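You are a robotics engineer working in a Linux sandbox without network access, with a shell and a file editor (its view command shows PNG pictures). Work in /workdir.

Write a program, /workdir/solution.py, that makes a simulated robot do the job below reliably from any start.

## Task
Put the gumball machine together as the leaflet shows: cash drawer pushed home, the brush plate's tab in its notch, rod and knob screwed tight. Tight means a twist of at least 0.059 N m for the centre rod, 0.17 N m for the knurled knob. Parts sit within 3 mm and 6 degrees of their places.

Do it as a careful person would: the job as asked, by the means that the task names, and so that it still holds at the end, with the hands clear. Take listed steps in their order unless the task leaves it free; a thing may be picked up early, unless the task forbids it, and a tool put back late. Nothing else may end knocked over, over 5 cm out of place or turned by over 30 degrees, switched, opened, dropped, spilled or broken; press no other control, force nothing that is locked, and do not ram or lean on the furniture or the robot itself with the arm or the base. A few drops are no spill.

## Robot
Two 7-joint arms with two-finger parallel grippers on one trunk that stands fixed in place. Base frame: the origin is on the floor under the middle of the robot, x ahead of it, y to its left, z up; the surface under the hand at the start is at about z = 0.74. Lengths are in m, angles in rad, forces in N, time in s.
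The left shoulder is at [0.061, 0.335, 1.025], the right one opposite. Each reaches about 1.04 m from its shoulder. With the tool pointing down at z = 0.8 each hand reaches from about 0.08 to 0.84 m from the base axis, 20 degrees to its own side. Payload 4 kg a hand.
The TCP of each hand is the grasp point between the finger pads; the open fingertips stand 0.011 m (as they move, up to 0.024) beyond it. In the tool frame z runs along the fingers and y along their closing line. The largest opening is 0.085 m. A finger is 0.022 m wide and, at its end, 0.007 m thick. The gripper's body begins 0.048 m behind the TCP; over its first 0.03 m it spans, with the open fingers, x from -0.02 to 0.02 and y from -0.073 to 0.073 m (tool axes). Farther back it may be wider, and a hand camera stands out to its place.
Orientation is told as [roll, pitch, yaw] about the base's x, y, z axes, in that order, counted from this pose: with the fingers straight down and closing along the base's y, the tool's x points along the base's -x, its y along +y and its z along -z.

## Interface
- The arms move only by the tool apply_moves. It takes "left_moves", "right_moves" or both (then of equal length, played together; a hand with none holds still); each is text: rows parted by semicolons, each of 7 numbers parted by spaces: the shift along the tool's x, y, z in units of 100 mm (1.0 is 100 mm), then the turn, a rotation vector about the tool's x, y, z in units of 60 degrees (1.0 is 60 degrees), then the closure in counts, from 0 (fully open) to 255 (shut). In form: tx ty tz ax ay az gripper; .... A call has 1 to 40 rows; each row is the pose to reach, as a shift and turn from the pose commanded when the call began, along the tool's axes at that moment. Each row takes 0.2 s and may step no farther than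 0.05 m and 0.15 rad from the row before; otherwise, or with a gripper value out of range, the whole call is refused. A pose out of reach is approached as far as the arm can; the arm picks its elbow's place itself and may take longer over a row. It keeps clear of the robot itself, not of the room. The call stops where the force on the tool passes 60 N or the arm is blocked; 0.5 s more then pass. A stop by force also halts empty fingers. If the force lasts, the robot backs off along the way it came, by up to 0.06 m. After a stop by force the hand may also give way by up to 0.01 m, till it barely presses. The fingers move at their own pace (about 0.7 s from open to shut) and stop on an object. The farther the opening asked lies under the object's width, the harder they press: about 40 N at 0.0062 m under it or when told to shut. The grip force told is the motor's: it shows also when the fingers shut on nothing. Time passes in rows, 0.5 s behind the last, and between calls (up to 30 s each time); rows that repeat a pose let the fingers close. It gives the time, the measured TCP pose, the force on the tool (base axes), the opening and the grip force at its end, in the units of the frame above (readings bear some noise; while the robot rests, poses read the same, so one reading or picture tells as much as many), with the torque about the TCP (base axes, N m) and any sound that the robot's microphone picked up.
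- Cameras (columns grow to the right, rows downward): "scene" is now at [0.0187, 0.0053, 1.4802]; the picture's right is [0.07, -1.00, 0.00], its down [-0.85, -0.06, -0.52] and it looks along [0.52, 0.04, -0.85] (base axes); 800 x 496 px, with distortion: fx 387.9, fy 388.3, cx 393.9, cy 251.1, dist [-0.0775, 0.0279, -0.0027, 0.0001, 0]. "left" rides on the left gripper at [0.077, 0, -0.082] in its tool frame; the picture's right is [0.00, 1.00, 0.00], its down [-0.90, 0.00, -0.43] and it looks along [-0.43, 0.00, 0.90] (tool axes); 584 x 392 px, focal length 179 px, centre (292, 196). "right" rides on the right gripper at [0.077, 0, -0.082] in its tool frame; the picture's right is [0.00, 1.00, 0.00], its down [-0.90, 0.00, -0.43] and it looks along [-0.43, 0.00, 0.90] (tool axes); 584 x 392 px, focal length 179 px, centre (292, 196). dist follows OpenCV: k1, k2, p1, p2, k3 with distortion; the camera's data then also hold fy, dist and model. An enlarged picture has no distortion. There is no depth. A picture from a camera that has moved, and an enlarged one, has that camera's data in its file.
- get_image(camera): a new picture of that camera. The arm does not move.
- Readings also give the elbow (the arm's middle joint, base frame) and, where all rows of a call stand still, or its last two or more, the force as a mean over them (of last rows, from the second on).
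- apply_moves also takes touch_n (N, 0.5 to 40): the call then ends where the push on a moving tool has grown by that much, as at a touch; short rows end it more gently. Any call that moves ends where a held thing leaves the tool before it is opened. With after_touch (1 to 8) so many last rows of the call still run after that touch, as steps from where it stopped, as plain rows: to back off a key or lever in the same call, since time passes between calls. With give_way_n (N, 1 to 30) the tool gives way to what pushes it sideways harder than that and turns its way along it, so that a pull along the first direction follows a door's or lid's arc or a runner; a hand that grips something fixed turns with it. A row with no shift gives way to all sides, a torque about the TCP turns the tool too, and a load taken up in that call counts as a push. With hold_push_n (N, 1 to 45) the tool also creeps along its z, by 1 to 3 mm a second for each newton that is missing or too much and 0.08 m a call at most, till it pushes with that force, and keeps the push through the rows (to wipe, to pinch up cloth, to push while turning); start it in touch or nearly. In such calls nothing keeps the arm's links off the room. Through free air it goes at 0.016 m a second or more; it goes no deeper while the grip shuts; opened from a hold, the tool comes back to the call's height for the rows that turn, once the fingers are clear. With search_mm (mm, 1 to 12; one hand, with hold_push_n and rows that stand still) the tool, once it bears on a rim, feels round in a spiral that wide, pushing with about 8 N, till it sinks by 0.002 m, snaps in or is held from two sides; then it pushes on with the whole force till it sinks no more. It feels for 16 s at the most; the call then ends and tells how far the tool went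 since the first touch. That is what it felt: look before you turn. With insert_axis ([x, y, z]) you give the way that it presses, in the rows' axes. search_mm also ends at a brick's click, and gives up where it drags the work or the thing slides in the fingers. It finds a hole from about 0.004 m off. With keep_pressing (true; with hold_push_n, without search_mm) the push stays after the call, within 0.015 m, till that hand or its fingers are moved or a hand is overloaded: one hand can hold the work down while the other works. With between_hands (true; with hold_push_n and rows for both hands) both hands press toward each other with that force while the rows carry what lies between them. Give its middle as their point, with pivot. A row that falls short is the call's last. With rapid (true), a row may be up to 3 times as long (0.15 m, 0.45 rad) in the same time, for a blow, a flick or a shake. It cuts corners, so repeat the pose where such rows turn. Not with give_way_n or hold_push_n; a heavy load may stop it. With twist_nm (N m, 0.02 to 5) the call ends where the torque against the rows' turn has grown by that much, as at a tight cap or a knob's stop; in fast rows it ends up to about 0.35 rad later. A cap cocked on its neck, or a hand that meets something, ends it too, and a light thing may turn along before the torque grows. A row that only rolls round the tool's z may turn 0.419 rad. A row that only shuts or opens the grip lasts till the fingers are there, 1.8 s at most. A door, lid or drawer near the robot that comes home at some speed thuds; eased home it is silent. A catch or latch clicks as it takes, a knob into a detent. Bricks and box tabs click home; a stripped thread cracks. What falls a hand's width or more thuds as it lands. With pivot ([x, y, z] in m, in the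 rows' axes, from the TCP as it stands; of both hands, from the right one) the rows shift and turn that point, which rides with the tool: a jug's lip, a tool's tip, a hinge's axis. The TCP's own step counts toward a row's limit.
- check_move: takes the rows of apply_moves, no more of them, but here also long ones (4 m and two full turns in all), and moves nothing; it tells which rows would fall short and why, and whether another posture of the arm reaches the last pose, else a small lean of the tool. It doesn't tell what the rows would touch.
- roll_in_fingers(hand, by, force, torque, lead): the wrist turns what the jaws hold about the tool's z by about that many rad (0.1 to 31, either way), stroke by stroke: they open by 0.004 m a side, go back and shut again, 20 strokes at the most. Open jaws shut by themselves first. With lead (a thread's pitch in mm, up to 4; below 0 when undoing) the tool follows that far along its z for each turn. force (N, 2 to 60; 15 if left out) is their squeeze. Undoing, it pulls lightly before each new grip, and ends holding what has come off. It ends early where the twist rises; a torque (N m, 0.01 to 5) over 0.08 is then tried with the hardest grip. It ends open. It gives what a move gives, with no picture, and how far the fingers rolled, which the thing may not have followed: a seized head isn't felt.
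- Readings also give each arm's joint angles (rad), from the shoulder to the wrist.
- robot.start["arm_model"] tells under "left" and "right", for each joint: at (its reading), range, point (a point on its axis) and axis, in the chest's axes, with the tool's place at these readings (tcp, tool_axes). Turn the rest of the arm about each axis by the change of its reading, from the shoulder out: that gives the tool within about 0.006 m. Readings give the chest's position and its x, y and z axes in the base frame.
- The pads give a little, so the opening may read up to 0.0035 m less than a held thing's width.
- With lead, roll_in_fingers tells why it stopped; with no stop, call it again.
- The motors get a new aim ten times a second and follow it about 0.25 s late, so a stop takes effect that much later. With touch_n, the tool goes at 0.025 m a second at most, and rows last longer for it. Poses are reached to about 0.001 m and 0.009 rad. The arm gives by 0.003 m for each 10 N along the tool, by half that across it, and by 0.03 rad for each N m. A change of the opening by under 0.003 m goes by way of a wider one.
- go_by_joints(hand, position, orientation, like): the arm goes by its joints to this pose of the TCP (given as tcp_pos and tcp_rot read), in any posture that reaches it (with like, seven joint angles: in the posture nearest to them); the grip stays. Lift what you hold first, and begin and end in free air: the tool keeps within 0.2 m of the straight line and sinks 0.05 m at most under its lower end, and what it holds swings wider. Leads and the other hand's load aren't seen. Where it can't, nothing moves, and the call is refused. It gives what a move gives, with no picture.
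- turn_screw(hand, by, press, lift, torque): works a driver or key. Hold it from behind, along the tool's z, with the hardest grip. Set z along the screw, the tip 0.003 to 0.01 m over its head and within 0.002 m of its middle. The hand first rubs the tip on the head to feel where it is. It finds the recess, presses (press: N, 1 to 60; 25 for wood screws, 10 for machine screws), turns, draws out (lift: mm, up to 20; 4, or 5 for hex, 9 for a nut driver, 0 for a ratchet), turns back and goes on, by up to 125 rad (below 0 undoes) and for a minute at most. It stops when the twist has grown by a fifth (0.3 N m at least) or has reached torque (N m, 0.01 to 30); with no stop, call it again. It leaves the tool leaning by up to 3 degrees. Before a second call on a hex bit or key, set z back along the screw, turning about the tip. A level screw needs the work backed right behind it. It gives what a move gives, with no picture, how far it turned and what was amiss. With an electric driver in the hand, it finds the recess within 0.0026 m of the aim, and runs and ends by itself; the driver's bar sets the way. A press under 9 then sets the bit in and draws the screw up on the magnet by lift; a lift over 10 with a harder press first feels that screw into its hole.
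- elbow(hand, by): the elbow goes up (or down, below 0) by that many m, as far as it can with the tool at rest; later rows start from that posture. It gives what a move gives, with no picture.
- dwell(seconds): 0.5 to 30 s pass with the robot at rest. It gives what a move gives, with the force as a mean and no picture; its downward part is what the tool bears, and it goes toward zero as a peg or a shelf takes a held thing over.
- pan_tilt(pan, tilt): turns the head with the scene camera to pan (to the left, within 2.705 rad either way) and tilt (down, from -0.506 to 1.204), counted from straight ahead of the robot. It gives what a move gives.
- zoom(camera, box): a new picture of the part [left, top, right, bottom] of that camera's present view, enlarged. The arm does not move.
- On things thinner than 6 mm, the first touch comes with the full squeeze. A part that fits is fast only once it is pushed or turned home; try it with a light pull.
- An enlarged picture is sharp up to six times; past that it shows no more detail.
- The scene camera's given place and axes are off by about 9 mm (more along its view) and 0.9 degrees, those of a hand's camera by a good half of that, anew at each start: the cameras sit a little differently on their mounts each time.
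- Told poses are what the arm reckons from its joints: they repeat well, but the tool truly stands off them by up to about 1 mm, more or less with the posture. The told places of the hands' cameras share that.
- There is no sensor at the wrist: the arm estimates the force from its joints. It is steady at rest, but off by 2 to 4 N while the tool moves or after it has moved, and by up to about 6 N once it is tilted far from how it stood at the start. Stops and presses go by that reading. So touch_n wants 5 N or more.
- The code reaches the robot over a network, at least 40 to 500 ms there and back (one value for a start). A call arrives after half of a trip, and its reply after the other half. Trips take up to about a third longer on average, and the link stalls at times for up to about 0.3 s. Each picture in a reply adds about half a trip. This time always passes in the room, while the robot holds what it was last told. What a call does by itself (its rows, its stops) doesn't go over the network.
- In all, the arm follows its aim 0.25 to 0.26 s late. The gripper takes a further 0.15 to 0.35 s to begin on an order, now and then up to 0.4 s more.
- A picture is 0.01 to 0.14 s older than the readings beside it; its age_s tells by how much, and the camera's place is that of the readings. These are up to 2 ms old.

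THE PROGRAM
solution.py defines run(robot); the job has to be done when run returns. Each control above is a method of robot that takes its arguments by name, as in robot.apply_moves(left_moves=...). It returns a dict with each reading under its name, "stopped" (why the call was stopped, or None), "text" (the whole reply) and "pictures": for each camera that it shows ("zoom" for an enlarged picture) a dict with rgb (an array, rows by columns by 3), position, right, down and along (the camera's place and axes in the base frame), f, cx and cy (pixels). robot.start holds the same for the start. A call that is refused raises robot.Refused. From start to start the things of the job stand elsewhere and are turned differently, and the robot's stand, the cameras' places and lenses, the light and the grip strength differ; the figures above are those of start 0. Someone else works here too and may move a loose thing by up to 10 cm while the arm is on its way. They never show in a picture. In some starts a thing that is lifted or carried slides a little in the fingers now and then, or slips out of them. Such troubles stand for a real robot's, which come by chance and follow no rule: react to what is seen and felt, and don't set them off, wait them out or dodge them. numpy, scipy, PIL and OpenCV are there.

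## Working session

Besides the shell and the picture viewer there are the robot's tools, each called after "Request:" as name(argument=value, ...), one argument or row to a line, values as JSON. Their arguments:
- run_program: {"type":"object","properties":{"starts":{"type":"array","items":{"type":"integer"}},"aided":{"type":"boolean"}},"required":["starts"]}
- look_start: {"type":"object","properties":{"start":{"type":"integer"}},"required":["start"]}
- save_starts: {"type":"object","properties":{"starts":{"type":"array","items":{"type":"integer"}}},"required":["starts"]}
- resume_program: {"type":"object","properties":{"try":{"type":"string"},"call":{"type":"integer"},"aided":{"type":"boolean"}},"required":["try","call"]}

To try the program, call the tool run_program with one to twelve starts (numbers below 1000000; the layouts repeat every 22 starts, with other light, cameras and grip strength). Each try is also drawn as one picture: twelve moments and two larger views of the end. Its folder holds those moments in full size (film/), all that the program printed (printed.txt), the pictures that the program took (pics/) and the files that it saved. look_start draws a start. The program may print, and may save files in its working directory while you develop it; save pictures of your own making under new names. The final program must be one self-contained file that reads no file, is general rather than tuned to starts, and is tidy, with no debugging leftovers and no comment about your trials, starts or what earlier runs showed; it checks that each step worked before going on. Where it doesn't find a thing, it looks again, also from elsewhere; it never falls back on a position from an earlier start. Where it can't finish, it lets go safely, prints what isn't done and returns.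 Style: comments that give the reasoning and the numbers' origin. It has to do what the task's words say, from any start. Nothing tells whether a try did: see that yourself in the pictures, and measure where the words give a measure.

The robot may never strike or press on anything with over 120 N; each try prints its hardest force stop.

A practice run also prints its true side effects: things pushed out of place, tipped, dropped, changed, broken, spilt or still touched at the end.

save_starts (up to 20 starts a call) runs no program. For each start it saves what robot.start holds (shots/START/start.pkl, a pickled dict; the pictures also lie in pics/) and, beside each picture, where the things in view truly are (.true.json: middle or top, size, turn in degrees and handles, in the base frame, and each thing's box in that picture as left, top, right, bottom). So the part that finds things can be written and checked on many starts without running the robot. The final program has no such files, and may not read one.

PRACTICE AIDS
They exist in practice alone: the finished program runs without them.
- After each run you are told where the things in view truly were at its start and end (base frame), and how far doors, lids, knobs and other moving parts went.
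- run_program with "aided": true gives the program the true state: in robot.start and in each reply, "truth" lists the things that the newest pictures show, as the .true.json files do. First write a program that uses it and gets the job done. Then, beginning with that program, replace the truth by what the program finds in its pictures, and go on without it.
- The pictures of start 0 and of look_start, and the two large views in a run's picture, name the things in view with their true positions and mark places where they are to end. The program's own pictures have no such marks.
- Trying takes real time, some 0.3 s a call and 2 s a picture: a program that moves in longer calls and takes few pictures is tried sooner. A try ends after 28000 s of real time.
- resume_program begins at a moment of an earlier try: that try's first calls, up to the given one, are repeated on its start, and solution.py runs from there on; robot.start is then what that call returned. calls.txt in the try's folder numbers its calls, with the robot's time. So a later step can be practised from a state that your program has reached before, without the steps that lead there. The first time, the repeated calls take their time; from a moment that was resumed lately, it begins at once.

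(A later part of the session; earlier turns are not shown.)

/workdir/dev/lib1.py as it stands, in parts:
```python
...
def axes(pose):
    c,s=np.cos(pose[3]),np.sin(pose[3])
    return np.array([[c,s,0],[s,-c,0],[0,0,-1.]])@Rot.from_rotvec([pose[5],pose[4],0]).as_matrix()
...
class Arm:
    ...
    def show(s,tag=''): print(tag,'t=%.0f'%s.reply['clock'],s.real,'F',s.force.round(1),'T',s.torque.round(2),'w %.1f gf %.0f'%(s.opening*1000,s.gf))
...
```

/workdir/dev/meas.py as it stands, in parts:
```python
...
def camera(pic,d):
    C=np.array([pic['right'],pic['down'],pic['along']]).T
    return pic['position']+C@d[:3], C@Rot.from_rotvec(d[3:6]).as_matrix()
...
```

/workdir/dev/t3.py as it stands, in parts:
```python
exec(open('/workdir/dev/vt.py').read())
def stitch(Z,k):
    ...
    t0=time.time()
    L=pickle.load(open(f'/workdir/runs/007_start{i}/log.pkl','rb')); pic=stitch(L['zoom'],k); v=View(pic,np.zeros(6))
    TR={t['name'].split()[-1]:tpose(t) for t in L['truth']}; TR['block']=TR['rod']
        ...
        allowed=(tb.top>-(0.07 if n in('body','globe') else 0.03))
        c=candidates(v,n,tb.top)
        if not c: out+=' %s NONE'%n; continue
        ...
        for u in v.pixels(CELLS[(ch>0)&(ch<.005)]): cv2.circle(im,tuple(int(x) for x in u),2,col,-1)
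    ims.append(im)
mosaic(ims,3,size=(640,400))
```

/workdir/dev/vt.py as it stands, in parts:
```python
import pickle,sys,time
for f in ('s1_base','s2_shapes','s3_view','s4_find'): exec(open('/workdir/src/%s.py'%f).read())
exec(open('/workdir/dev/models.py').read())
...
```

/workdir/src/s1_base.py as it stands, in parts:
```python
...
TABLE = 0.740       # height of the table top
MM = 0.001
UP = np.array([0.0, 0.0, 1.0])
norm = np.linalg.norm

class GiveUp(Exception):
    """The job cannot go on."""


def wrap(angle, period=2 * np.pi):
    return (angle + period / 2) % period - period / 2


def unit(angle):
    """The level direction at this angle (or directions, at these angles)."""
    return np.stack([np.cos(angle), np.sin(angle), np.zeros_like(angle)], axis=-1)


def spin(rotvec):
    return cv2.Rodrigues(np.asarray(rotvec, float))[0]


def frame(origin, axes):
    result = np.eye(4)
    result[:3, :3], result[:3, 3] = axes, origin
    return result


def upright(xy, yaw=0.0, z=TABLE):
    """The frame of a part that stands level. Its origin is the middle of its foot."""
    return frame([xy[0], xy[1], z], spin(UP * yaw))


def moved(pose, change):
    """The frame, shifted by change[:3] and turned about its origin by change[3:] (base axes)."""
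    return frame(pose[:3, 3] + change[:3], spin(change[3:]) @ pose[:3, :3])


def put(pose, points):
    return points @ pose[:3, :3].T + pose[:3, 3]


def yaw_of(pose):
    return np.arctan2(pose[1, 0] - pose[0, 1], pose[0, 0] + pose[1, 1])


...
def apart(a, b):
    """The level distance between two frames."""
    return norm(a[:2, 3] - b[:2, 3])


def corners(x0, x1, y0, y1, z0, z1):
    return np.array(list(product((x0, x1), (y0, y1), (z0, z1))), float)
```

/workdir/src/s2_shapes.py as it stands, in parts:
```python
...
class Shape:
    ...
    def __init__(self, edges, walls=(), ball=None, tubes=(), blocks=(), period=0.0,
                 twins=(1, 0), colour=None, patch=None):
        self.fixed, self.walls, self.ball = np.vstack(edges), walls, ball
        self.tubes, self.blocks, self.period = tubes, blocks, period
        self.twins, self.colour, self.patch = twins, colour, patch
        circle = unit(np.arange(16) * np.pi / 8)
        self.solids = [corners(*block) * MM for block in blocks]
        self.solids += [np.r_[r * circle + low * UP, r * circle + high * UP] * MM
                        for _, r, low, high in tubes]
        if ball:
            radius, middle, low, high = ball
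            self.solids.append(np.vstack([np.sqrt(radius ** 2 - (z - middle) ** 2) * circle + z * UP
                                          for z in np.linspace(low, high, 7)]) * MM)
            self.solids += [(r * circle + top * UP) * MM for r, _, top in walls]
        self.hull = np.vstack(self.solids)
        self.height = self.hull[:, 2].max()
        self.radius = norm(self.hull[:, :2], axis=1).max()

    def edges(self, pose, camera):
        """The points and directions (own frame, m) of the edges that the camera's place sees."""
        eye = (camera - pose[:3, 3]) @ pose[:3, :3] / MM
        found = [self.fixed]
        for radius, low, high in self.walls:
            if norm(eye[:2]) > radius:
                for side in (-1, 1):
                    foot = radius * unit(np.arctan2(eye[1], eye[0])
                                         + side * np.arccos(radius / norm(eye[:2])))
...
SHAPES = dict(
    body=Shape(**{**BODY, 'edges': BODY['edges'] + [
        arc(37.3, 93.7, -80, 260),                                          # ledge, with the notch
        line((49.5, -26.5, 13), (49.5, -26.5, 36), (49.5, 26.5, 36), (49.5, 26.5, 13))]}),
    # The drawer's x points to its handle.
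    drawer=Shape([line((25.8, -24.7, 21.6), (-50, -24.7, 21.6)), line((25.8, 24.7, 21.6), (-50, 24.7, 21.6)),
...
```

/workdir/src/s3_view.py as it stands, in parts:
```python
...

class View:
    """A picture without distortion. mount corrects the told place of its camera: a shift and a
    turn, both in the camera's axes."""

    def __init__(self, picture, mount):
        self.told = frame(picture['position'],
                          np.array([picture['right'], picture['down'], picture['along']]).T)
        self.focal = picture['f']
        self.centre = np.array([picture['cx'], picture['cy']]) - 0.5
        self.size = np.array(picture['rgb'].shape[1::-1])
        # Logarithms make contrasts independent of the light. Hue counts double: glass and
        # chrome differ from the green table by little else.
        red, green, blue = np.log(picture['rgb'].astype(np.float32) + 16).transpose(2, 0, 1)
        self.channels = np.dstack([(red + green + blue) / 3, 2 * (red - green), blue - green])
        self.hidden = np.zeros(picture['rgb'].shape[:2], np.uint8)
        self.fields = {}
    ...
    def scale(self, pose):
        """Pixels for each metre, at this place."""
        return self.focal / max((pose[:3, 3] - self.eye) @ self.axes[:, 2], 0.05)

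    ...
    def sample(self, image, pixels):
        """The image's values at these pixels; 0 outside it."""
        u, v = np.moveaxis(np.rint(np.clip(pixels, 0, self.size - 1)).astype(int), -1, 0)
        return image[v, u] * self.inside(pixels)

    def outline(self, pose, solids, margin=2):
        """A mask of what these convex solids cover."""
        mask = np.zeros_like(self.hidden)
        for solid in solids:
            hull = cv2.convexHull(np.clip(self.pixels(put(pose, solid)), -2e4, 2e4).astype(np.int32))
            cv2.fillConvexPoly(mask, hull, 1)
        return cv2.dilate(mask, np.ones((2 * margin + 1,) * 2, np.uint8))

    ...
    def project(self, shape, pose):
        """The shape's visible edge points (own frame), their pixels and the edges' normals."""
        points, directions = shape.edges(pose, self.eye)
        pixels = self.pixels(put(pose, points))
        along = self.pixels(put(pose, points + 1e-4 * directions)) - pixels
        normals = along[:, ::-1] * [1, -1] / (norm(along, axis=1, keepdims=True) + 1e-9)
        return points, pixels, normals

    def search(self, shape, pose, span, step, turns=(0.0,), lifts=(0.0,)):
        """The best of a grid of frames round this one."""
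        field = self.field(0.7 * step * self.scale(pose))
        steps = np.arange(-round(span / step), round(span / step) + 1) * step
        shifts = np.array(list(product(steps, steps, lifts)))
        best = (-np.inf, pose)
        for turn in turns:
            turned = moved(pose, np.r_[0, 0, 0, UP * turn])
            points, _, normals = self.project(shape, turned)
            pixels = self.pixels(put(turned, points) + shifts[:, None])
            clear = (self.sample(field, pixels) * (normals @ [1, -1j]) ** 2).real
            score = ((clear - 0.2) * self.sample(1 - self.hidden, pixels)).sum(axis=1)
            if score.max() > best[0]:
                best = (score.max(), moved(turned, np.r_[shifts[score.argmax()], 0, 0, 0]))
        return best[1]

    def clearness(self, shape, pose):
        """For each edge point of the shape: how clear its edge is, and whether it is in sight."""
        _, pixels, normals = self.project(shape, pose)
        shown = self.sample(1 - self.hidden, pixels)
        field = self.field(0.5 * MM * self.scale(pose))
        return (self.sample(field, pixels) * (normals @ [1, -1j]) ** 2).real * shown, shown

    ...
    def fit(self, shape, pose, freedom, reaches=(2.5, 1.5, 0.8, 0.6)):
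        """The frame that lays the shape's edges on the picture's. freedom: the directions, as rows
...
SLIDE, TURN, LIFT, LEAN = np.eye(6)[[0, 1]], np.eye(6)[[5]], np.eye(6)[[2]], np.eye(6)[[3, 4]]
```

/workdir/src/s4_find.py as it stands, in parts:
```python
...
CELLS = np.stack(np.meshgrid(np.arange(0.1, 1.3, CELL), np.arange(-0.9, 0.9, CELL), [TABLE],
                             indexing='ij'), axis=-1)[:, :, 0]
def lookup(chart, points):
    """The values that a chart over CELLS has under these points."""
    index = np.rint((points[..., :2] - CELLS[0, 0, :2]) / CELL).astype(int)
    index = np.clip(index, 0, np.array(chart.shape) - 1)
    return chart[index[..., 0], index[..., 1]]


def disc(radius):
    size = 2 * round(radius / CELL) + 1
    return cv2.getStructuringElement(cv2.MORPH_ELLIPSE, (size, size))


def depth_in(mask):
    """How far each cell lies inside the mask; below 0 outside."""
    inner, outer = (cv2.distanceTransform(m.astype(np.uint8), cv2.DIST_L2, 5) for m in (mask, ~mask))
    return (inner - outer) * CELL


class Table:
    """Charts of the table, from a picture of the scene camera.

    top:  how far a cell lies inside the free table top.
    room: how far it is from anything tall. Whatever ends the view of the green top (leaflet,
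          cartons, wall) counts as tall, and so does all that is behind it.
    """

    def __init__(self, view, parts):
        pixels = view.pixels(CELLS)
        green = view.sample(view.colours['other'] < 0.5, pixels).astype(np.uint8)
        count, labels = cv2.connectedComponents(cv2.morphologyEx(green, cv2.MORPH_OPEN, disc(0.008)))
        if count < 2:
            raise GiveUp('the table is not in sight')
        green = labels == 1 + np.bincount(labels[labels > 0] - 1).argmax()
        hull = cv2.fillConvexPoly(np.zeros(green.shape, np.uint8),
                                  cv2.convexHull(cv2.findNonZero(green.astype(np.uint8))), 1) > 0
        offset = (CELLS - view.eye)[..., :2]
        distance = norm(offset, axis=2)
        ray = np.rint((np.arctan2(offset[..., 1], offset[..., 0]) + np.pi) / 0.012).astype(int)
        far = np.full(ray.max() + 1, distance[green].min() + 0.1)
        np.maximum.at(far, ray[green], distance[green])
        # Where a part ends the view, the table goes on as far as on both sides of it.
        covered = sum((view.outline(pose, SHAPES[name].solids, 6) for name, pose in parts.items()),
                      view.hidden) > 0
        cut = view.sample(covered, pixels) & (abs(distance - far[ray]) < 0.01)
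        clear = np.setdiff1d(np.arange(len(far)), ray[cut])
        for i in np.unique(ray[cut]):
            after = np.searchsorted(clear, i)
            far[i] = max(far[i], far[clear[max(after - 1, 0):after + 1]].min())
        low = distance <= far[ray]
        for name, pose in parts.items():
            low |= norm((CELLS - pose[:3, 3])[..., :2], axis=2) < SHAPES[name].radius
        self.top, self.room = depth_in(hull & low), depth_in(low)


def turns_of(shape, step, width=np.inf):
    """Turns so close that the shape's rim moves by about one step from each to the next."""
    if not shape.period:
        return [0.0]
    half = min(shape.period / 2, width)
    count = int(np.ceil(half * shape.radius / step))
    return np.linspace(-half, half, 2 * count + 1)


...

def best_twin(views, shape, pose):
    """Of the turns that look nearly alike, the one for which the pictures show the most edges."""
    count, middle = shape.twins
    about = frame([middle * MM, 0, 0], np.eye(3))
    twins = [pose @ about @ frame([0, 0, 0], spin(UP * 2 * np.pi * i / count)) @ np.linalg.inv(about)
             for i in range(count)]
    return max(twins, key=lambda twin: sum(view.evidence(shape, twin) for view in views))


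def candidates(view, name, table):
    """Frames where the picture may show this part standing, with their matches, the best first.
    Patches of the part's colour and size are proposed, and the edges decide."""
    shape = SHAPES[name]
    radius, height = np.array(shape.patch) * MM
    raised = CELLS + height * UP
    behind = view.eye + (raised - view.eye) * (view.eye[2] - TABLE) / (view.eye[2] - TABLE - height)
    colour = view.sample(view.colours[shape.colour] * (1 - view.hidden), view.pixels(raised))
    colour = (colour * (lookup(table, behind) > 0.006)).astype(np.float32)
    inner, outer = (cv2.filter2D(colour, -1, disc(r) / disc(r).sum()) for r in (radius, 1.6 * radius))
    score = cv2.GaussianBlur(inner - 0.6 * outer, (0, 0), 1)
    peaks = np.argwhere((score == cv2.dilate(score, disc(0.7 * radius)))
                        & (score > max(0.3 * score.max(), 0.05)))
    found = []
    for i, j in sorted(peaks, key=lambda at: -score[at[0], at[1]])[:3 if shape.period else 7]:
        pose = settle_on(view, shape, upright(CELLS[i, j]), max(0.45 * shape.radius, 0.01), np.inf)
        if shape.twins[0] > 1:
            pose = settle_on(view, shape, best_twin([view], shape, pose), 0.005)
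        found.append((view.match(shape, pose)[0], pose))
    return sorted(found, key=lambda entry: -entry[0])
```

```bash
cd /workdir/src; python3 - <<'E'
s=open('s3_view.py').read()
s=s.replace('''    """A picture without distortion. mount corrects the told place of its camera: a shift and a
    turn, both in the camera's axes."""

    def __init__(self, picture, mount):
        self.told = frame(picture['position'],
                          np.array([picture['right'], picture['down'], picture['along']]).T)
''','''    """A picture without distortion. mount corrects the told frame of its camera: a shift and a
    turn, both in the camera's axes."""

    def __init__(self, picture, told, mount):
        self.told = told
''')
s=s.replace('''class View:''','''def camera_of(picture):
    return frame(picture['position'], np.array([picture['right'], picture['down'], picture['along']]).T)


def zoom_box(picture, camera, points):
    """The part of a camera's whole picture that shows these points, at most six times enlarged."""
    size = np.array(picture['rgb'].shape[1::-1])
    local = put(np.linalg.inv(camera), points)
    pixels = local[:, :2] / np.maximum(local[:, 2:], 0.02) * picture['f'] + [picture['cx'], picture['cy']]
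    low, high = np.clip([pixels.min(axis=0), pixels.max(axis=0)], 0, size)
    extent = size * np.clip(((high - low) / size).max(), 1 / 6, 1)
    corner = np.clip((low + high - extent) / 2, 0, size - extent)
    return [int(value) for value in (*corner, *(corner + extent))]


class View:''')
a=s.index('    def search(');b=s.index('    def clearness(')
s=s[:a]+'''    def search(self, shape, poses, shifts, step):
        """The best of these frames with any of these shifts, which lie a step apart."""
        field = self.field(0.7 * step * self.scale(poses[0]))
        best = (-np.inf, poses[0])
        for pose in poses:
            points, _, normals = self.project(shape, pose)
            pixels = self.pixels(put(pose, points) + shifts[:, None])
            clear = (self.sample(field, pixels) * (normals @ [1, -1j]) ** 2).real
            score = ((clear - 0.2) * self.sample(1 - self.hidden, pixels)).sum(axis=1)
            if score.max() > best[0]:
                best = (score.max(), moved(pose, np.r_[shifts[score.argmax()], 0, 0, 0]))
        return best[1]

'''+s[b:]
open('s3_view.py','w').write(s)

s=open('s4_find.py').read()
a=s.index('def turns_of');b=s.index('def best_twin')
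s=s[:a]+'''def steps(span, step):
    return np.arange(-round(span / step), round(span / step) + 1) * step


def settle_on(view, shape, pose, span, turn=0.1, lift=0.0):
    """The frame of a standing part that is known to within span, turn and lift."""
    for step in sorted({max(span / 6, 1.5 * MM), 1.5 * MM}, reverse=True):
        turns = steps(min(shape.period / 2, turn), step / shape.radius)
        shifts = np.array(list(product(steps(span, step), steps(span, step), steps(lift, 0.004))))
        pose = view.search(shape, [moved(pose, np.r_[0, 0, 0, UP * t]) for t in turns], shifts, step)
        span, turn = 1.4 * step, 1.4 * step / shape.radius
    return view.fit(shape, pose, np.r_[SLIDE, TURN[:shape.period > 0], LIFT[:lift > 0]])


'''+s[b:]
s=s.replace("def candidates(view, name, table):","def candidates(view, name, table):").replace("(lookup(table, behind) > 0.006)","lookup(table.backdrop, behind)")
s=s.replace("max(0.45 * shape.radius, 0.01)","max(0.5 * shape.radius, 0.01)")
s=s.replace("        self.top, self.room = depth_in(hull & low), depth_in(low)\n","""        self.top, self.room = depth_in(hull & low), depth_in(low)
        self.backdrop = cv2.morphologyEx((self.top > 0.006).astype(np.uint8), cv2.MORPH_CLOSE, disc(0.1))
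""")
s=s.replace('''          cartons, wall) counts as tall, and so does all that is behind it.
''','''          cartons, wall) counts as tall, and so does all that is behind it.
    backdrop: the top with its notches closed, for a part not yet found may have cut those.
''')
open('s4_find.py','w').write(s)

s=open('s2_shapes.py').read()
s=s.replace('''        self.radius = norm(self.hull[:, :2], axis=1).max()
''','''        self.radius = norm(self.hull[:, :2], axis=1).max()
        # For planning, upright columns: middle x and y, half length and width, rounding, top.
        columns = [((x0 + x1) / 2, (y0 + y1) / 2, (x1 - x0) / 2, (y1 - y0) / 2, 0, top)
                   for x0, x1, y0, y1, _, top in blocks]
        columns += [(0, 0, 0, 0, r, top) for *_, r, _, top in (*tubes, *walls)]
        if ball:
            columns += [(0, 0, 0, 0, ball[0] * np.cos(a), ball[1] + ball[0] * np.sin(a + 0.35))
                        for a in (0, 0.35, 0.7)]
        self.columns = np.array(columns) * MM
''')
open('s2_shapes.py','w').write(s)
E
cat > s5_arm.py <<'E'

# ---------------------------------------------------------------- the arms
# A hand's pose is (x, y, z, heading, tilt, cant). With no tilt and cant the fingers point down,
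# and the heading is the way from the TCP to the hand's camera. A tilt swings the fingers toward
# the camera's side, a cant sideways. Changing the heading alone keeps a held part level.

UPPER_ARM, FOREARM, HAND = 0.4208, 0.3143, 0.3095   # from the arm's model
STRETCH = 0.718                                     # shoulder to wrist; the straight arm has 0.735


def tool_frame(pose):
    c, s = np.cos(pose[3]), np.sin(pose[3])
    return frame(pose[:3], np.array([[c, s, 0], [s, -c, 0], [0, 0, -1]]) @ spin([pose[5], pose[4], 0]))


def pose_of(tool, heading):
    """The pose of this tool frame, with its heading within half a turn of the given one."""
    heading += wrap(np.arctan2(tool[1, 0] + tool[0, 1], tool[0, 0] - tool[1, 1]) - heading)
    level = tool_frame([0, 0, 0, heading, 0, 0])
    cant, tilt, _ = Rotation.from_matrix(level[:3, :3].T @ tool[:3, :3]).as_rotvec()
    return np.r_[tool[:3, 3], heading, tilt, cant]


def shifted(pose, shift):
    return np.r_[pose[:3] + shift, pose[3:]]


def backed(pose, distance):
    """The pose, drawn back along the fingers."""
    return shifted(pose, -distance * tool_frame(pose)[:3, 2])


def between(a, b, step, turn):
    """Even steps from pose a to pose b, without a."""
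    count = max(1, int(np.ceil(max(norm((b - a)[:3]) / step, norm((b - a)[3:]) / turn))))
    return [a + (b - a) * (i + 1) / count for i in range(count)]


def fingertip(opening):
    """How far the fingertips stand beyond the TCP. They swing on links 57 mm long."""
    return np.sqrt(0.05715 ** 2 - (opening / 2 - 0.0055) ** 2) - 0.0324


def finger_solids(opening):
    """What of the hand its camera sees: pads, fingers, links and palm, in the tool's frame."""
    half, tip = opening / 2 / MM, fingertip(opening) / MM
    right = [corners(-12, 12, half - 0.3, half + 8, tip - 38, tip + 0.5),
             corners(-14, 14, half + 5, half + 19, tip - 60, tip - 17),
             np.r_[corners(-20, 20, half - 1, half + 32, tip - 44, tip - 42), corners(-20, 20, 5, 75, -62, -58)]]
    return [solid * MM for solid in (*right, *(solid * [1, -1, 1] for solid in right),
                                     corners(-38, 38, -40, 40, -85, -48))]


def hand_lumps(opening):
    """The hand as lumps (x, y, z, level radius, half height) in the tool's frame."""
    half, tip = opening / 2 / MM, fingertip(opening) / MM
    right = [(6, half + 4, tip - 6, 7), (-6, half + 4, tip - 6, 7), (0, half + 8, tip - 28, 13),
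             (0, half + 14, tip - 55, 20), (0, 53, -58, 21), (0, 22, -68, 21), (52, 22, -150, 26)]
    middle = [(0, 0, -116, 39), (0, 0, -170, 48), (0, 0, -240, 50),     # palm and wrist
              (90, 0, -94, 20), (62, 0, -95, 16), (-38, 0, -98, 18)]    # camera, bracket, plug
    lumps = np.array(right + [(x, -y, z, r) for x, y, z, r in right] + middle) * MM
    return lumps[:, [0, 1, 2, 3, 3]]


class Arm:
    """One arm, its hand and the hand's camera."""

    def __init__(self, robot, side):
        self.robot, self.side = robot, side
        self.sign = 1 if side == 'left' else -1
        self.shoulder = np.array([0.061, 0.335 * self.sign, 1.025])
        # High, and out of the scene camera's view and the other arm's way.
        self.parking = np.array([0.62, 0.35 * self.sign, 1.14, 0, 0.6, 0])
        self.read(robot.start)
        self.pose = self.real       # as commanded
        self.closure = 0
        self.whole_picture = robot.start['pictures'][side]
        self.camera = np.linalg.inv(self.tool) @ camera_of(self.whole_picture)
        self.mount = np.zeros(6)
        self.load = None            # the name of the part in the fingers,
        self.held = None            # its frame in the tool's,
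        self.origin = None          # and where it was picked up

    def read(self, reply):
        turn = Rotation.from_euler('xyz', reply[self.side + '_tcp_rot']).as_matrix()
        self.tool = frame(reply[self.side + '_tcp_pos'], turn @ np.diag([-1.0, 1, -1]))
        self.opening = reply[self.side + '_opening']
        # The last joint is mid-range when the camera is on the far side, so it tells the winding.
        self.real = pose_of(self.tool, self.azimuth(self.tool[:3, 3])
                            - self.sign * reply[self.side + '_joint angles'][6])

    def azimuth(self, point):
        return np.arctan2(point[1] - self.shoulder[1], point[0] - self.shoulder[0])

    def pose_for(self, part, held):
        """The pose that brings a part, held so, to this frame."""
        return pose_of(part @ np.linalg.inv(held), self.azimuth(part[:3, 3]))

    def wrist(self, pose):
        """The wrist as seen from the shoulder, and the least and greatest level distance that it
        can have at its height. Nearer in, the upper arm would stand upright and flip over."""
        wrist = backed(pose, HAND)[:3] - self.shoulder
        least = UPPER_ARM * np.sin(0.2) + np.sqrt(max(
            FOREARM ** 2 - (UPPER_ARM * np.cos(0.2) - wrist[2]) ** 2, 0.2 ** 2))
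        return wrist, least, np.sqrt(max(STRETCH ** 2 - wrist[2] ** 2, least ** 2))

    def reaches(self, pose):
        """Whether the arm takes this pose with some way left in every joint."""
        wrist, least, most = self.wrist(pose)
        azimuth = np.arctan2(wrist[1], wrist[0])
        if not least - MM <= norm(wrist[:2]) <= most + MM or abs(pose[3] - azimuth) > 2.55:
            return False
        slope = np.arctan2(wrist[2], norm(wrist[:2])) - np.arccos(
            (FOREARM ** 2 + wrist @ wrist - UPPER_ARM ** 2) / (2 * FOREARM * norm(wrist)))
        forearm = np.cos(slope) * unit(azimuth) + np.sin(slope) * UP
        return 0.3 < np.arccos(np.clip(forearm @ tool_frame(pose)[:3, 2], -1, 1)) < 1.95

    def in_reach(self, pose):
        """The pose, shifted toward the shoulder or away from it as far as the reach demands."""
        wrist, least, most = self.wrist(pose)
        distance = norm(wrist[:2])
        return shifted(pose, wrist * [1, 1, 0] * (np.clip(distance, least, most) / distance - 1))

    def play(self, poses, **options):
        """One row for each pose. Returns why the arm stopped short, or None."""
        while poses:
            # A call has 40 rows at most, and its turns stay under half a turn to be unambiguous.
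            count = next((i for i, pose in enumerate(poses[:40]) if abs(pose[3] - self.pose[3]) > 2.8), 40)
            batch, poses = poses[:count], poses[count:]
            back = np.linalg.inv(tool_frame(self.pose))
            rows = []
            for pose in batch:
                change = back @ tool_frame(pose)
                row = np.r_[change[:3, 3] * 10, Rotation.from_matrix(change[:3, :3]).as_rotvec() * 3 / np.pi]
                rows.append(' '.join(f'{value:.5f}' for value in row) + f' {self.closure}')
            reply = self.robot.apply_moves(**{self.side + '_moves': ';'.join(rows)}, **options)
            self.read(reply)
            off = self.real - batch[-1]
            stopped = reply['stopped']
            if 'hold_push_n' not in options and (norm(off[:3]) > 0.008 or norm(off[3:]) > 0.08):
                stopped = stopped or 'the arm fell short'
            # After a stop or a push, the commanded pose has followed the hand.
            self.pose = self.real if stopped or 'hold_push_n' in options else batch[-1]
            if self.load and self.opening < GRIPS[self.load].width - 0.005:
                name, self.load = self.load, None
                raise Setback(f'the {name} has slipped out of the fingers', name)
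            if stopped:
                return stopped
        return None

    def move(self, *goals, speed=0.15, touch=None):
        """Goes straight from goal to goal. With touch (N), returns whether it met something."""
        poses = [self.pose]
        for goal in goals:
            poses += between(poses[-1], goal, speed * 0.2, 0.13)
        stopped = self.play(poses[1:], **({'touch_n': touch} if touch else {}))
        if stopped and not touch:
            raise Setback(f'the {self.side} arm was stopped: {stopped}')
        return bool(stopped)

    def press(self, poses, force, **options):
        """Plays these poses while it pushes straight down."""
        down = [round(float(value), 4) for value in -self.tool[2, :3]]
        self.play(poses, hold_push_n=force, insert_axis=down, **options)

    def set_fingers(self, opening):
        """A count of closure is 0.335 mm."""
        self.closure = int(np.clip(round((0.0853 - opening) / 0.000335), 0, 255))
        self.play([self.pose])

    def release(self, opening):
        self.load = None
        self.set_fingers(opening)

    def roll(self, angle, torque):
        """Screws with the fingers. Returns how far they turned, and whether the twist was reached."""
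        self.load = None
        reply = self.robot.roll_in_fingers(hand=self.side, by=angle, force=15, torque=torque,
                                           lead=float(np.copysign(PITCH / MM, angle)))
        self.read(reply)
        self.pose = self.real
        self.closure = int(np.clip(round((0.0853 - self.opening) / 0.000335), 0, 255))
        return reply['fingers rolled'], 'twist' in (reply['stopped'] or '')

    def view(self, points):
        """An enlarged picture of these points. The camera's frame is taken from the hand's at
        rest, so that what is measured in it goes with the poses that the hand is sent to."""
        self.read(self.robot.dwell(seconds=0.5))
        told = self.tool @ self.camera
        box = zoom_box(self.whole_picture, told @ frame(self.mount[:3], spin(self.mount[3:])), points)
        view = View(self.robot.zoom(camera=self.side, box=box)['pictures']['zoom'], told, self.mount)
        view.hidden |= view.outline(self.tool, finger_solids(self.opening))
        return view

E
cat > s6_plan.py <<'E'

# ---------------------------------------------------------------- planning

ORDER = ('drawer', 'wheel', 'plate', 'rod', 'globe', 'ring', 'lid', 'knob')

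# How a part is gripped: its width there, and the opening to come with; the height of the lowest
# corner of the fingertips, and the middle of the contact, in the part's frame; the headings, as
# first and step from the part's x, or None for any; the greatest tilt with which it is mounted.
Grip = namedtuple('Grip', 'width opening low point headings lean')
GRIPS = dict(
    body=Grip(0.014, 0.036, 0.086, (0, 0, 0.094), None, 0.3),                   # by its post
    drawer=Grip(0.013, 0.034, 0.004, (0.0445, 0, 0.012), (0, np.pi), 0.3),      # by its handle
    wheel=Grip(0.024, 0.044, 0.013, (0, 0, 0.020), None, 0.3),                  # by the hubs,
    plate=Grip(0.033, 0.050, 0.0045, (0, 0.001, 0.010), (np.pi / 2, np.pi), 0.15),  # beside the springs
    rod=Grip(0.012, 0.040, 0.074, (0, 0, 0.092), (np.pi / 2, np.pi / 3), 0.6),  # across the flats
    globe=Grip(0.052, 0.076, 0.102, (0, 0, 0.108), None, 0.3),                  # by its neck
    ring=Grip(0.060, 0.080, 0.002, (0, 0, 0.008), None, 0.15),
    lid=Grip(0.022, 0.042, 0.0175, (0, 0, 0.022), None, 0.15),                  # by its boss
    knob=Grip(0.0245, 0.046, 0.003, (0, 0, 0.009), None, 0.0))

# Heights of a part's foot over the body's, found by touch: when home, and when it hovers clear of
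# the stud that it goes over. Rod and knob bear on their threads this much above home.
SEAT = dict(drawer=0.012, wheel=0.078, plate=0.089, rod=0.104, globe=0.094, ring=0.1975, lid=0.205, knob=0.231)
HOVER = dict(drawer=0.020, wheel=0.122, plate=0.122, rod=0.122, globe=0.250, ring=0.248, lid=0.248, knob=0.248)
THREAD = dict(rod=0.006, knob=0.006)
PITCH = 0.001
# The drawer's middle before the body's axis: hovering clear of the plinth, with its end on the
# plinth's lip, far enough in to stay when let go, and home.
DRAWER_CLEAR, DRAWER_LIP, DRAWER_IN, DRAWER_HOME = 0.120, 0.1055, 0.050, 0.0242
BACK = 0.075        # a hand comes from this far behind its grip, where its camera sees all the part
RAISE = 0.035       # a part is lifted straight up by this, which also frees the rod from its peg
TILTS = (0, 0.15, -0.15, 0.3, -0.3, 0.45, 0.6, 0.75)

Plan = namedtuple('Plan', 'cost arm grip goal')     # goal: the frame that the part is carried to


def seat_of(name, body, height=None, out=DRAWER_HOME, yaw=0.0):
    """A part's frame on the body, home unless told otherwise."""
    return body @ upright((out * (name == 'drawer'), 0), yaw, SEAT[name] if height is None else height)


def grip_pose(name, part, heading, tilt):
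    grip = GRIPS[name]
    middle = put(part, np.array(grip.point))
    # The pads are 22 mm wide, so a tilt lowers one corner.
    height = grip.low - grip.point[2] + fingertip(grip.width) * np.cos(tilt) + 0.011 * abs(np.sin(tilt))
    return np.r_[middle + height * (UP - np.tan(tilt) * unit(heading)), heading, tilt, 0]


def part_lumps(name, pose):
    """A part as flat lumps along its foot."""
    lumps = []
    for x, y, length, width, rounding, _ in SHAPES[name].columns:
        short = max(min(length, width), 0.008 * (length > 0))
        spots = product(*(np.linspace(-1, 1, 2 * int(np.ceil(size / 0.03)) + 1) * size if size > 0 else [0]
                          for size in (length - short, width - short)))
        lumps += [(x + u, y + v, 0, rounding + 1.25 * short, 0) for u, v in spots]
    return placed(pose, np.array(lumps))


def placed(pose, lumps):
    return np.c_[put(pose, lumps[:, :3]), lumps[:, 3:]]


def along(poses, lumps):
    """The lumps of a hand and its load, at each of these poses."""
    return np.array([placed(tool_frame(pose), lumps) for pose in poses])


def laden(name, held):
    return np.r_[hand_lumps(GRIPS[name].width), part_lumps(name, held)]


def gaps(lumps, things):
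    """For each pose's lumps, how far they keep from these things (name: frame) or over them."""
    least = np.full(lumps.shape[:-2], 1.0)
    for name, pose in things.items():
        columns = SHAPES[name].columns
        local = put(np.linalg.inv(pose), lumps[..., None, :3])
        beside = norm(np.maximum(abs(local[..., :2] - columns[:, :2]) - columns[:, 2:4], 0), axis=-1)
        gap = np.maximum(beside - columns[:, 4] - lumps[..., 3:4], local[..., 2] - columns[:, 5] - lumps[..., 4:])
        least = np.minimum(least, gap.min(axis=(-2, -1)))
    return least


def without(things, *names):
    return {name: pose for name, pose in things.items() if name not in names}


def cheapest(plans):
    return min(plans, key=lambda plan: plan.cost, default=None)


class Planner:
    """Chooses grips, places and ways. things always maps names to frames."""

    def __init__(self, arms, table):
        self.arms, self.table = arms, table

    def room(self, lumps):
        return (lookup(self.table.room, lumps) - lumps[..., 3]).min(axis=-1)

    def price(self, arm, poses, lumps, things):
        """What speaks against these poses: little room, tilt, a wound wrist. Infinite if they
        are out of reach or touch something."""
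        if not all(arm.reaches(pose) for pose in poses):
            return np.inf
        swept = along(poses, lumps)
        # The chart of tall things errs on the safe side: the leaflet leans away.
        gap = min(gaps(swept, things).min(), self.room(swept).min() + 0.005)
        if gap < 0.004 or (swept[..., 2] - swept[..., 4])[swept[..., 4] > 0.015].min() < TABLE + 0.005:
            return np.inf
        return (40 * max(0.022 - gap, 0) + abs(poses[0][4])
                + 0.05 * (poses[0][3] - arm.azimuth(poses[0])) ** 2)

    def grips(self, name, part, things, lean=np.inf):
        """The ways to pick this part up, the best first."""
        grip, plans = GRIPS[name], []
        for arm in self.arms:
            azimuth = arm.azimuth(part[:3, 3])
            if grip.headings:
                first, step = grip.headings
                headings = azimuth + wrap(yaw_of(part) + first + np.arange(0, 6.28, step) - azimuth)
            else:
                headings = azimuth + steps(2.4, 0.3)
            for heading, tilt in product(headings, TILTS):
                if abs(tilt) <= lean:
                    pose = grip_pose(name, part, heading, tilt)
                    poses = [pose, backed(pose, BACK / 2), backed(pose, BACK), shifted(pose, RAISE * UP)]
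                    cost = self.price(arm, poses, hand_lumps(grip.opening), without(things, name))
                    plans.append(Plan(cost, arm, pose, None))
        return sorted((plan for plan in plans if plan.cost < np.inf), key=lambda plan: plan.cost)

    def mounting(self, arm, name, held, things):
        """The cheapest way for this arm to mount a part that it holds so: cost and hovering frame."""
        body = things['body']
        if name == 'drawer':
            stops = [seat_of(name, body, HOVER[name], DRAWER_CLEAR), seat_of(name, body, out=DRAWER_LIP),
                     seat_of(name, body, out=0.08), seat_of(name, body, out=DRAWER_IN)]
            poses = [arm.pose_for(stop, held) for stop in stops]
            poses.append(shifted(poses[0], 0.05 * UP))
            cost = max(self.price(arm, poses, hand_lumps(GRIPS[name].opening), without(things, name)),
                       self.price(arm, poses, laden(name, held), without(things, name, 'body')))
            # With the camera over the drawer rather than behind its handle, both it and the body show.
            return cost + 0.2 * (held[0, 0] > 0), stops[0]
        yaws = [0.0]
        if name != 'plate':
            yaws = (arm.azimuth(body[:3, 3]) - arm.pose_for(body, held)[3]) + np.array([0, 0.5, -0.5, 1, -1, 1.6, -1.6])
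        beside = {other: pose for other, pose in things.items() if other != name and apart(pose, body) > 0.04}
        options = []
        for yaw in yaws:
            stops = [seat_of(name, body, height, yaw=yaw) for height in (HOVER[name], SEAT[name])]
            poses = [arm.pose_for(stop, held) for stop in stops]
            options.append((self.price(arm, poses, hand_lumps(GRIPS[name].opening), beside), stops[0]))
            if options[-1][0] < abs(poses[0][4]) + 0.05:
                break
        return min(options, key=lambda option: option[0])

    def direct(self, name, part, things):
        """The best plan to pick the part up and mount it in one go, or None."""
        plans, tried = [], set()
        for plan in self.grips(name, part, things, GRIPS[name].lean):
            # A round part can be mounted with any heading, so one grip for each arm and tilt will do.
            key = (plan.arm.side, plan.grip[4], plan.grip[3] * (name in ('drawer', 'plate')))
            if key not in tried:
                tried.add(key)
                cost, goal = self.mounting(plan.arm, name, np.linalg.inv(tool_frame(plan.grip)) @ part, things)
                plans.append(plan._replace(cost=plan.cost + cost, goal=goal))
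        return cheapest(plan for plan in plans if plan.cost < np.inf)

    def nominal(self, arm, name, part, tilt):
        """Whether the arm reaches a part at this frame with its camera on the far side."""
        return arm.reaches(grip_pose(name, part, arm.azimuth(part[:3, 3]), tilt))

    def mounters(self, name, body):
        """The arms and tilts that reach over the body with this part."""
        over = body @ upright((0, 0), z=HOVER[name] + 0.004)
        return [(arm, tilt) for arm, tilt in product(self.arms, TILTS)
                if 0 <= tilt <= GRIPS[name].lean and self.nominal(arm, name, over, tilt)]

    def aside(self, name, things, lanes, site):
        """A plan to set the part down clear of the lanes, if possible where it can be mounted from
        once the body stands at the site."""
        part, shape, others = things[name], SHAPES[name], without(things, name)
        spots = CELLS[::5, ::5][self.table.top[::5, ::5] > shape.radius + 0.02]
        lumps = np.c_[spots, np.tile([shape.radius, 0], (len(spots), 1))][:, None]
        free = np.minimum(gaps(lumps, others), gaps(lumps, {'body': site}) - 0.01)
        free = np.minimum(free, lookup(self.table.room, spots) - shape.radius - 0.01)
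        if len(lanes):
            beside = norm(spots[:, None, :2] - lanes[:, :2], axis=2) - lanes[:, 3] - shape.radius
            free = np.minimum(free, np.maximum(beside, lanes[:, 2] - lanes[:, 4] - TABLE - shape.height).min(axis=1))
        # A spot is good if it is near, roomy and at an easy reach for an arm that can mount the part.
        helpers = [arm for arm, _ in self.mounters(name, site)] or self.arms
        strain = np.min([abs(norm(spots[:, :2] - arm.shoulder[:2], axis=1) - 0.53) for arm in helpers], axis=0)
        way = norm(spots[:, :2] - part[:2, 3], axis=1)
        cost = way + 12 * np.maximum(0.05 - free, 0) + 6 * np.maximum(strain - 0.11, 0)
        grips = {}
        for plan in self.grips(name, part, things):
            grips.setdefault((plan.arm.side, plan.grip[4], plan.grip[3] * bool(GRIPS[name].headings)), plan)
        grips = list(grips.values())
        grips = [plan for plan in grips if plan.cost < grips[0].cost + 0.5][:8]
        plans, stopgap = [], None
        for i in [i for i in np.argsort(cost) if free[i] > 0.022]:
            if plans and cost[i] + grips[0].cost > cheapest(plans).cost or len(plans) > 5:
                break
            for plan, turn in product(grips, (0, 0.6, -0.6, 1.2, -1.2, 1.9, -1.9)):
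                held = np.linalg.inv(tool_frame(plan.grip)) @ part
                goal = upright(spots[i], yaw_of(part) + plan.arm.azimuth(spots[i]) + turn - plan.grip[3])
                pose = plan.arm.pose_for(goal, held)
                extra = self.price(plan.arm, [pose, backed(pose, BACK), shifted(pose, RAISE * UP)],
                                   hand_lumps(GRIPS[name].opening), others)
                if extra == np.inf:
                    continue
                option = plan._replace(cost=plan.cost + extra + cost[i], goal=goal)
                stopgap = stopgap or (option if way[i] > 0.04 else None)
                # What blocks the drawer now is cleared away before its turn.
                later = {'body': site} if len(lanes) else {**others, 'body': site}
                onward = self.direct(name, goal, later)
                if onward:
                    plans.append(option._replace(cost=option.cost + onward.cost))
                if not GRIPS[name].headings:
                    break
        return cheapest(plans) or stopgap

    def pushing(self, things):
        """A plan for shut fingertips to push the drawer home; its pose is the one at the end."""
        drawer, plans = seat_of('drawer', things['body']), []
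        out = drawer[:3, 0]
        for arm, side, tilt in product(self.arms, (0, np.pi), TILTS[:6]):
            azimuth = arm.azimuth(drawer[:3, 3])
            pose = grip_pose('drawer', drawer, azimuth + wrap(yaw_of(drawer) + side - azimuth), tilt)
            # From the grip on the handle to behind it: its last 7.5 mm, half a pad, and what a
            # tilt brings forward of the pad over the handle's height.
            pose = shifted(pose, out * (0.0075 + 0.011 / np.cos(tilt) + 0.007 * abs(np.tan(tilt))))
            poses = [pose, shifted(pose, 0.036 * out), shifted(pose, 0.036 * out + 0.06 * UP)]
            plans.append(Plan(self.price(arm, poses, hand_lumps(0.0), without(things, 'drawer')), arm, pose, None))
        return cheapest(plan for plan in plans if plan.cost < np.inf)

    def drawer_lane(self, fixed):
        """The cost and the lumps of the easiest way to put the drawer in, or None."""
        drawer, options = seat_of('drawer', fixed['body']), []
        push = self.pushing(fixed)
        for arm, side, tilt in product(self.arms if push else (), (0, np.pi), TILTS[:5]):
            held = np.linalg.inv(tool_frame(grip_pose('drawer', drawer, yaw_of(drawer) + side, tilt))) @ drawer
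            options.append((self.mounting(arm, 'drawer', held, fixed)[0], arm, held))
        cost, arm, held = min(options, key=lambda option: option[0], default=(np.inf, None, None))
        if cost == np.inf:
            return None
        poses = [arm.pose_for(seat_of('drawer', fixed['body'], out=out), held)
                 for out in np.linspace(DRAWER_IN, DRAWER_CLEAR, 4)]
        lumps = np.r_[hand_lumps(GRIPS['drawer'].opening), part_lumps('drawer', held)]
        return cost + push.cost, np.vstack([*along(poses, lumps), *along([push.grip], hand_lumps(0.0))])

    def site(self, things):
        """Where the body is to stand. Returns its frame, the lanes that its way there and the
        drawer's need, and the parts in those. Each part to be handled twice costs 1."""
        body = things['body']
        fixed = {name: things[name] for name in ('block', 'rod') if name in things}
        loose = without(things, 'body', *fixed)
        picks = {name: {(arm, tilt) for arm, tilt in product(self.arms, TILTS)
                        if self.nominal(arm, name, moved(things[name], np.r_[RAISE * UP, 0, 0, 0]), tilt)}
                 for name in ORDER[1:] if name in things}
        options = []
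        for shift in product(steps(0.24, 0.02), steps(0.24, 0.02), [0]):
            site, way = moved(body, np.r_[shift, 0, 0, 0]), norm(shift)
            if way and (way < 0.025 or lookup(self.table.top, site[:3, 3]) < 0.09
                        or lookup(self.table.room, site[:3, 3]) < 0.13):
                continue
            # A slid body ends a few mm off its aim, so it is aimed well inside the reach.
            spare = moved(site, np.r_[0.012 * unit(0.0) * bool(way), 0, 0, 0])
            able = {name: set(self.mounters(name, spare)) for name in ORDER[1:]}
            if not all(able.values()) or 'rod' in picks and not able['rod'] & picks['rod']:
                continue
            track = np.vstack([part_lumps('body', moved(body, np.r_[np.array(shift) * share, 0, 0, 0]))
                               for share in np.linspace(0.3, 1, 2 + int(way / 0.03))])[:None if way else 0]
            if way and gaps(track, fixed) < 0.008:
                continue
            blockers = {name for name in loose if way and gaps(track, {name: loose[name]}) < 0.008}
            twice = {name for name in picks if not able[name] & picks[name]}
            options.append((0.7 * bool(way) + 6 * way, blockers, twice, site, track))
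        best = None
        for cost, blockers, twice, site, track in sorted(options, key=lambda o: o[0] + len(o[1] | o[2])):
            if best and cost + len(blockers | twice) > best[0]:
                break
            lane = self.drawer_lane({**fixed, 'body': site})
            if lane:
                blockers = blockers | {name for name in without(loose, 'drawer')
                                       if gaps(lane[1], {name: loose[name]}) < 0.01}
                cost += lane[0] + len(blockers | twice)
                if not best or cost < best[0]:
                    best = (cost, site, np.r_[track, lane[1]], sorted(blockers))
        if not best:
            raise GiveUp('there is no place for the body where the hands can work on it')
        return best[1:]

    def route(self, arm, goal, lumps, things, least):
        """Poses that lead up, over and down to the goal: as low as the things allow, but at
        least this high. Near tall things the hand turns on a detour toward the robot."""
        def polar(pose):
            azimuth = arm.azimuth(pose)
            return np.r_[norm(pose[:2] - arm.shoulder[:2]), azimuth / 2, pose[2], pose[3] - azimuth, pose[4:]]

        def plain(pose):
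            return np.r_[arm.shoulder[:2] + pose[0] * unit(2 * pose[1])[:2], pose[2], pose[3] + 2 * pose[1], pose[4:]]

        start, end = polar(arm.pose), polar(goal)
        best = None
        for height, detour in product(np.arange(least, 1.2, 0.025), (0, 0.5, 1)):
            up, over = (np.r_[pose[:2], max(pose[2], height), pose[3:]] for pose in (start, end))
            place = (up[:3] + over[:3]) / 2
            place[:2] += detour * (np.array([0.5, -0.2 * arm.sign]) - place[:2])
            stops = [start, up, *([np.r_[place, up[3:]], np.r_[place, over[3:]]] if detour else []), over, end]
            poses = [arm.pose] + [arm.in_reach(plain(pose)) for a, b in zip(stops, stops[1:]) if norm(b - a) > 1e-4
                                  for pose in between(a, b, 0.022, 0.09)] + [goal]
            swept = along(poses, lumps)
            way = np.r_[0, np.cumsum(norm(np.diff(poses, axis=0)[:, :2], axis=1))]
            lacks = []
            for gap in (gaps(swept, things), self.room(swept)):
                # Near its ends, a way needs no more room than they have.
                need = np.minimum(0.022, np.minimum(gap[0] + way / 3, gap[-1] + (way[-1] - way) / 3) - 0.003)
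                lacks.append(max((need - gap).max(), 0))
            cost = 50 * lacks[0] + 10 * lacks[1] + height + 0.05 * detour
            if not best or cost < best[0]:
                best = (cost, lacks[0], poses[1:])
            if best[0] <= height + 0.025:
                break
        if best[1] > 0.012:
            raise Setback(f'the {arm.side} hand has no free way')
        return best[2]

E
python3 - <<'E'
s=open('/workdir/src/s1_base.py').read()
s=s.replace('''class GiveUp(Exception):
    """The job cannot go on."""
''','''class Setback(Exception):
    """A step has failed, and may be tried again after a new look. lost: a part whose place is no
    longer known."""

    def __init__(self, text, lost=None):
        super().__init__(text)
        self.lost = lost


class GiveUp(Exception):
    """The job cannot go on."""
''')
open('/workdir/src/s1_base.py','w').write(s)
s=open('/workdir/dev/vt.py').read()
s=s.replace("'s4_find')","'s4_find','s5_arm','s6_plan')")
open('/workdir/dev/vt.py','w').write(s)
s=open('/workdir/dev/t3.py').read()
s=s.replace("View(pic,np.zeros(6))","View(pic,camera_of(pic),np.zeros(6))").replace("candidates(v,n,tb.top)","candidates(v,n,tb)")
s=s.replace("    ims.append(im)","    ims.append(im); maps.append((tb,parts,TR))")+"pickle.dump(maps,open('/workdir/dev/maps.pkl','wb'))\n"
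open('/workdir/dev/t3.py','w').write(s)
E
cd ../dev; python3 t3.py 0.6 | cut -c1-220
```

```text
0 4.2s  body 0.44/0.13 Y177 block 0.79/0.00 lid 0.69/0.00 wheel 0.65/0.20 drawer 0.57/0.57 ring 0.70/0.00 plate 0.73/0.14 globe 0.45/0.14 knob 0.47/0.16
1 4.8s  body 0.52/0.11 Y-179 block 0.77/0.33 lid 0.77/0.00 wheel 0.58/0.20 drawer 0.64/0.64 ring 0.67/0.00 plate 0.59/0.15 globe 0.35/0.11 knob 0.37/0.34 E369
2 3.3s  body 0.61/0.00 block 0.77/0.34 lid 0.61/0.00 wheel 0.72/0.17 drawer 0.58/0.58 ring 0.65/0.00 plate 0.69/0.13 globe 0.46/0.17 knob 0.50/0.19
3 4.8s  body 0.56/0.12 block 0.81/0.00 lid 0.69/0.00 wheel 0.71/0.19 drawer 0.52/0.52 ring 0.65/0.00 plate 0.76/0.24 globe 0.50/0.19 knob 0.53/0.16
4 5.1s  body 0.55/0.54 block 0.78/0.00 lid 0.71/0.00 wheel 0.69/0.53 drawer 0.54/0.54 ring 0.63/0.00 plate 0.61/0.18 globe 0.49/0.18 knob 0.49/0.15
5 5.2s  body 0.52/0.52 block 0.85/0.34 lid 0.71/0.00 wheel 0.62/0.21 drawer 0.59/0.59 ring 0.61/0.00 plate 0.68/0.16 globe 0.43/0.14 knob 0.43/0.17
6 4.5s  body 0.54/0.12 block 0.80/0.35 lid 0.60/0.00 wheel 0.70/0.21 drawer 0.59/0.23 ring 0.64/0.05 plate 0.64/0.17 globe 0.40/0.09 knob 0.46/0.15
7 5.6s  body 0.50/0.09 block 0.83/0.34 lid 0.73/0.00 wheel 0.71/0.19 drawer 0.51/0.41 ring 0.67/0.00 plate 0.58/0.21 globe 0.39/0.10 knob 0.47/0.22
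8 5.4s  body 0.53/0.53 block 0.80/0.31 lid 0.75/0.00 wheel 0.66/0.13 drawer 0.59/0.59 ring 0.70/0.00 plate 0.70/0.17 globe 0.44/0.13 knob 0.50/0.16
9 5.3s  body 0.62/0.10 block 0.83/0.35 lid 0.71/0.00 wheel 0.75/0.17 drawer 0.57/0.56 ring 0.68/0.08 plate 0.74/0.15 globe 0.47/0.12 knob 0.48/0.19
10 4.4s  body 0.49/0.10 Y-178 block 0.78/0.00 lid 0.71/0.00 wheel 0.66/0.16 drawer 0.53/0.53 ring 0.70/0.00 plate 0.58/0.15 globe 0.43/0.14 knob 0.62/0.15
11 5.2s  body 0.63/0.11 block 0.82/0.35 lid 0.71/0.00 wheel 0.70/0.17 drawer 0.61/0.61 ring 0.69/0.06 plate 0.76/0.14 globe 0.54/0.09 knob 0.48/0.26
```

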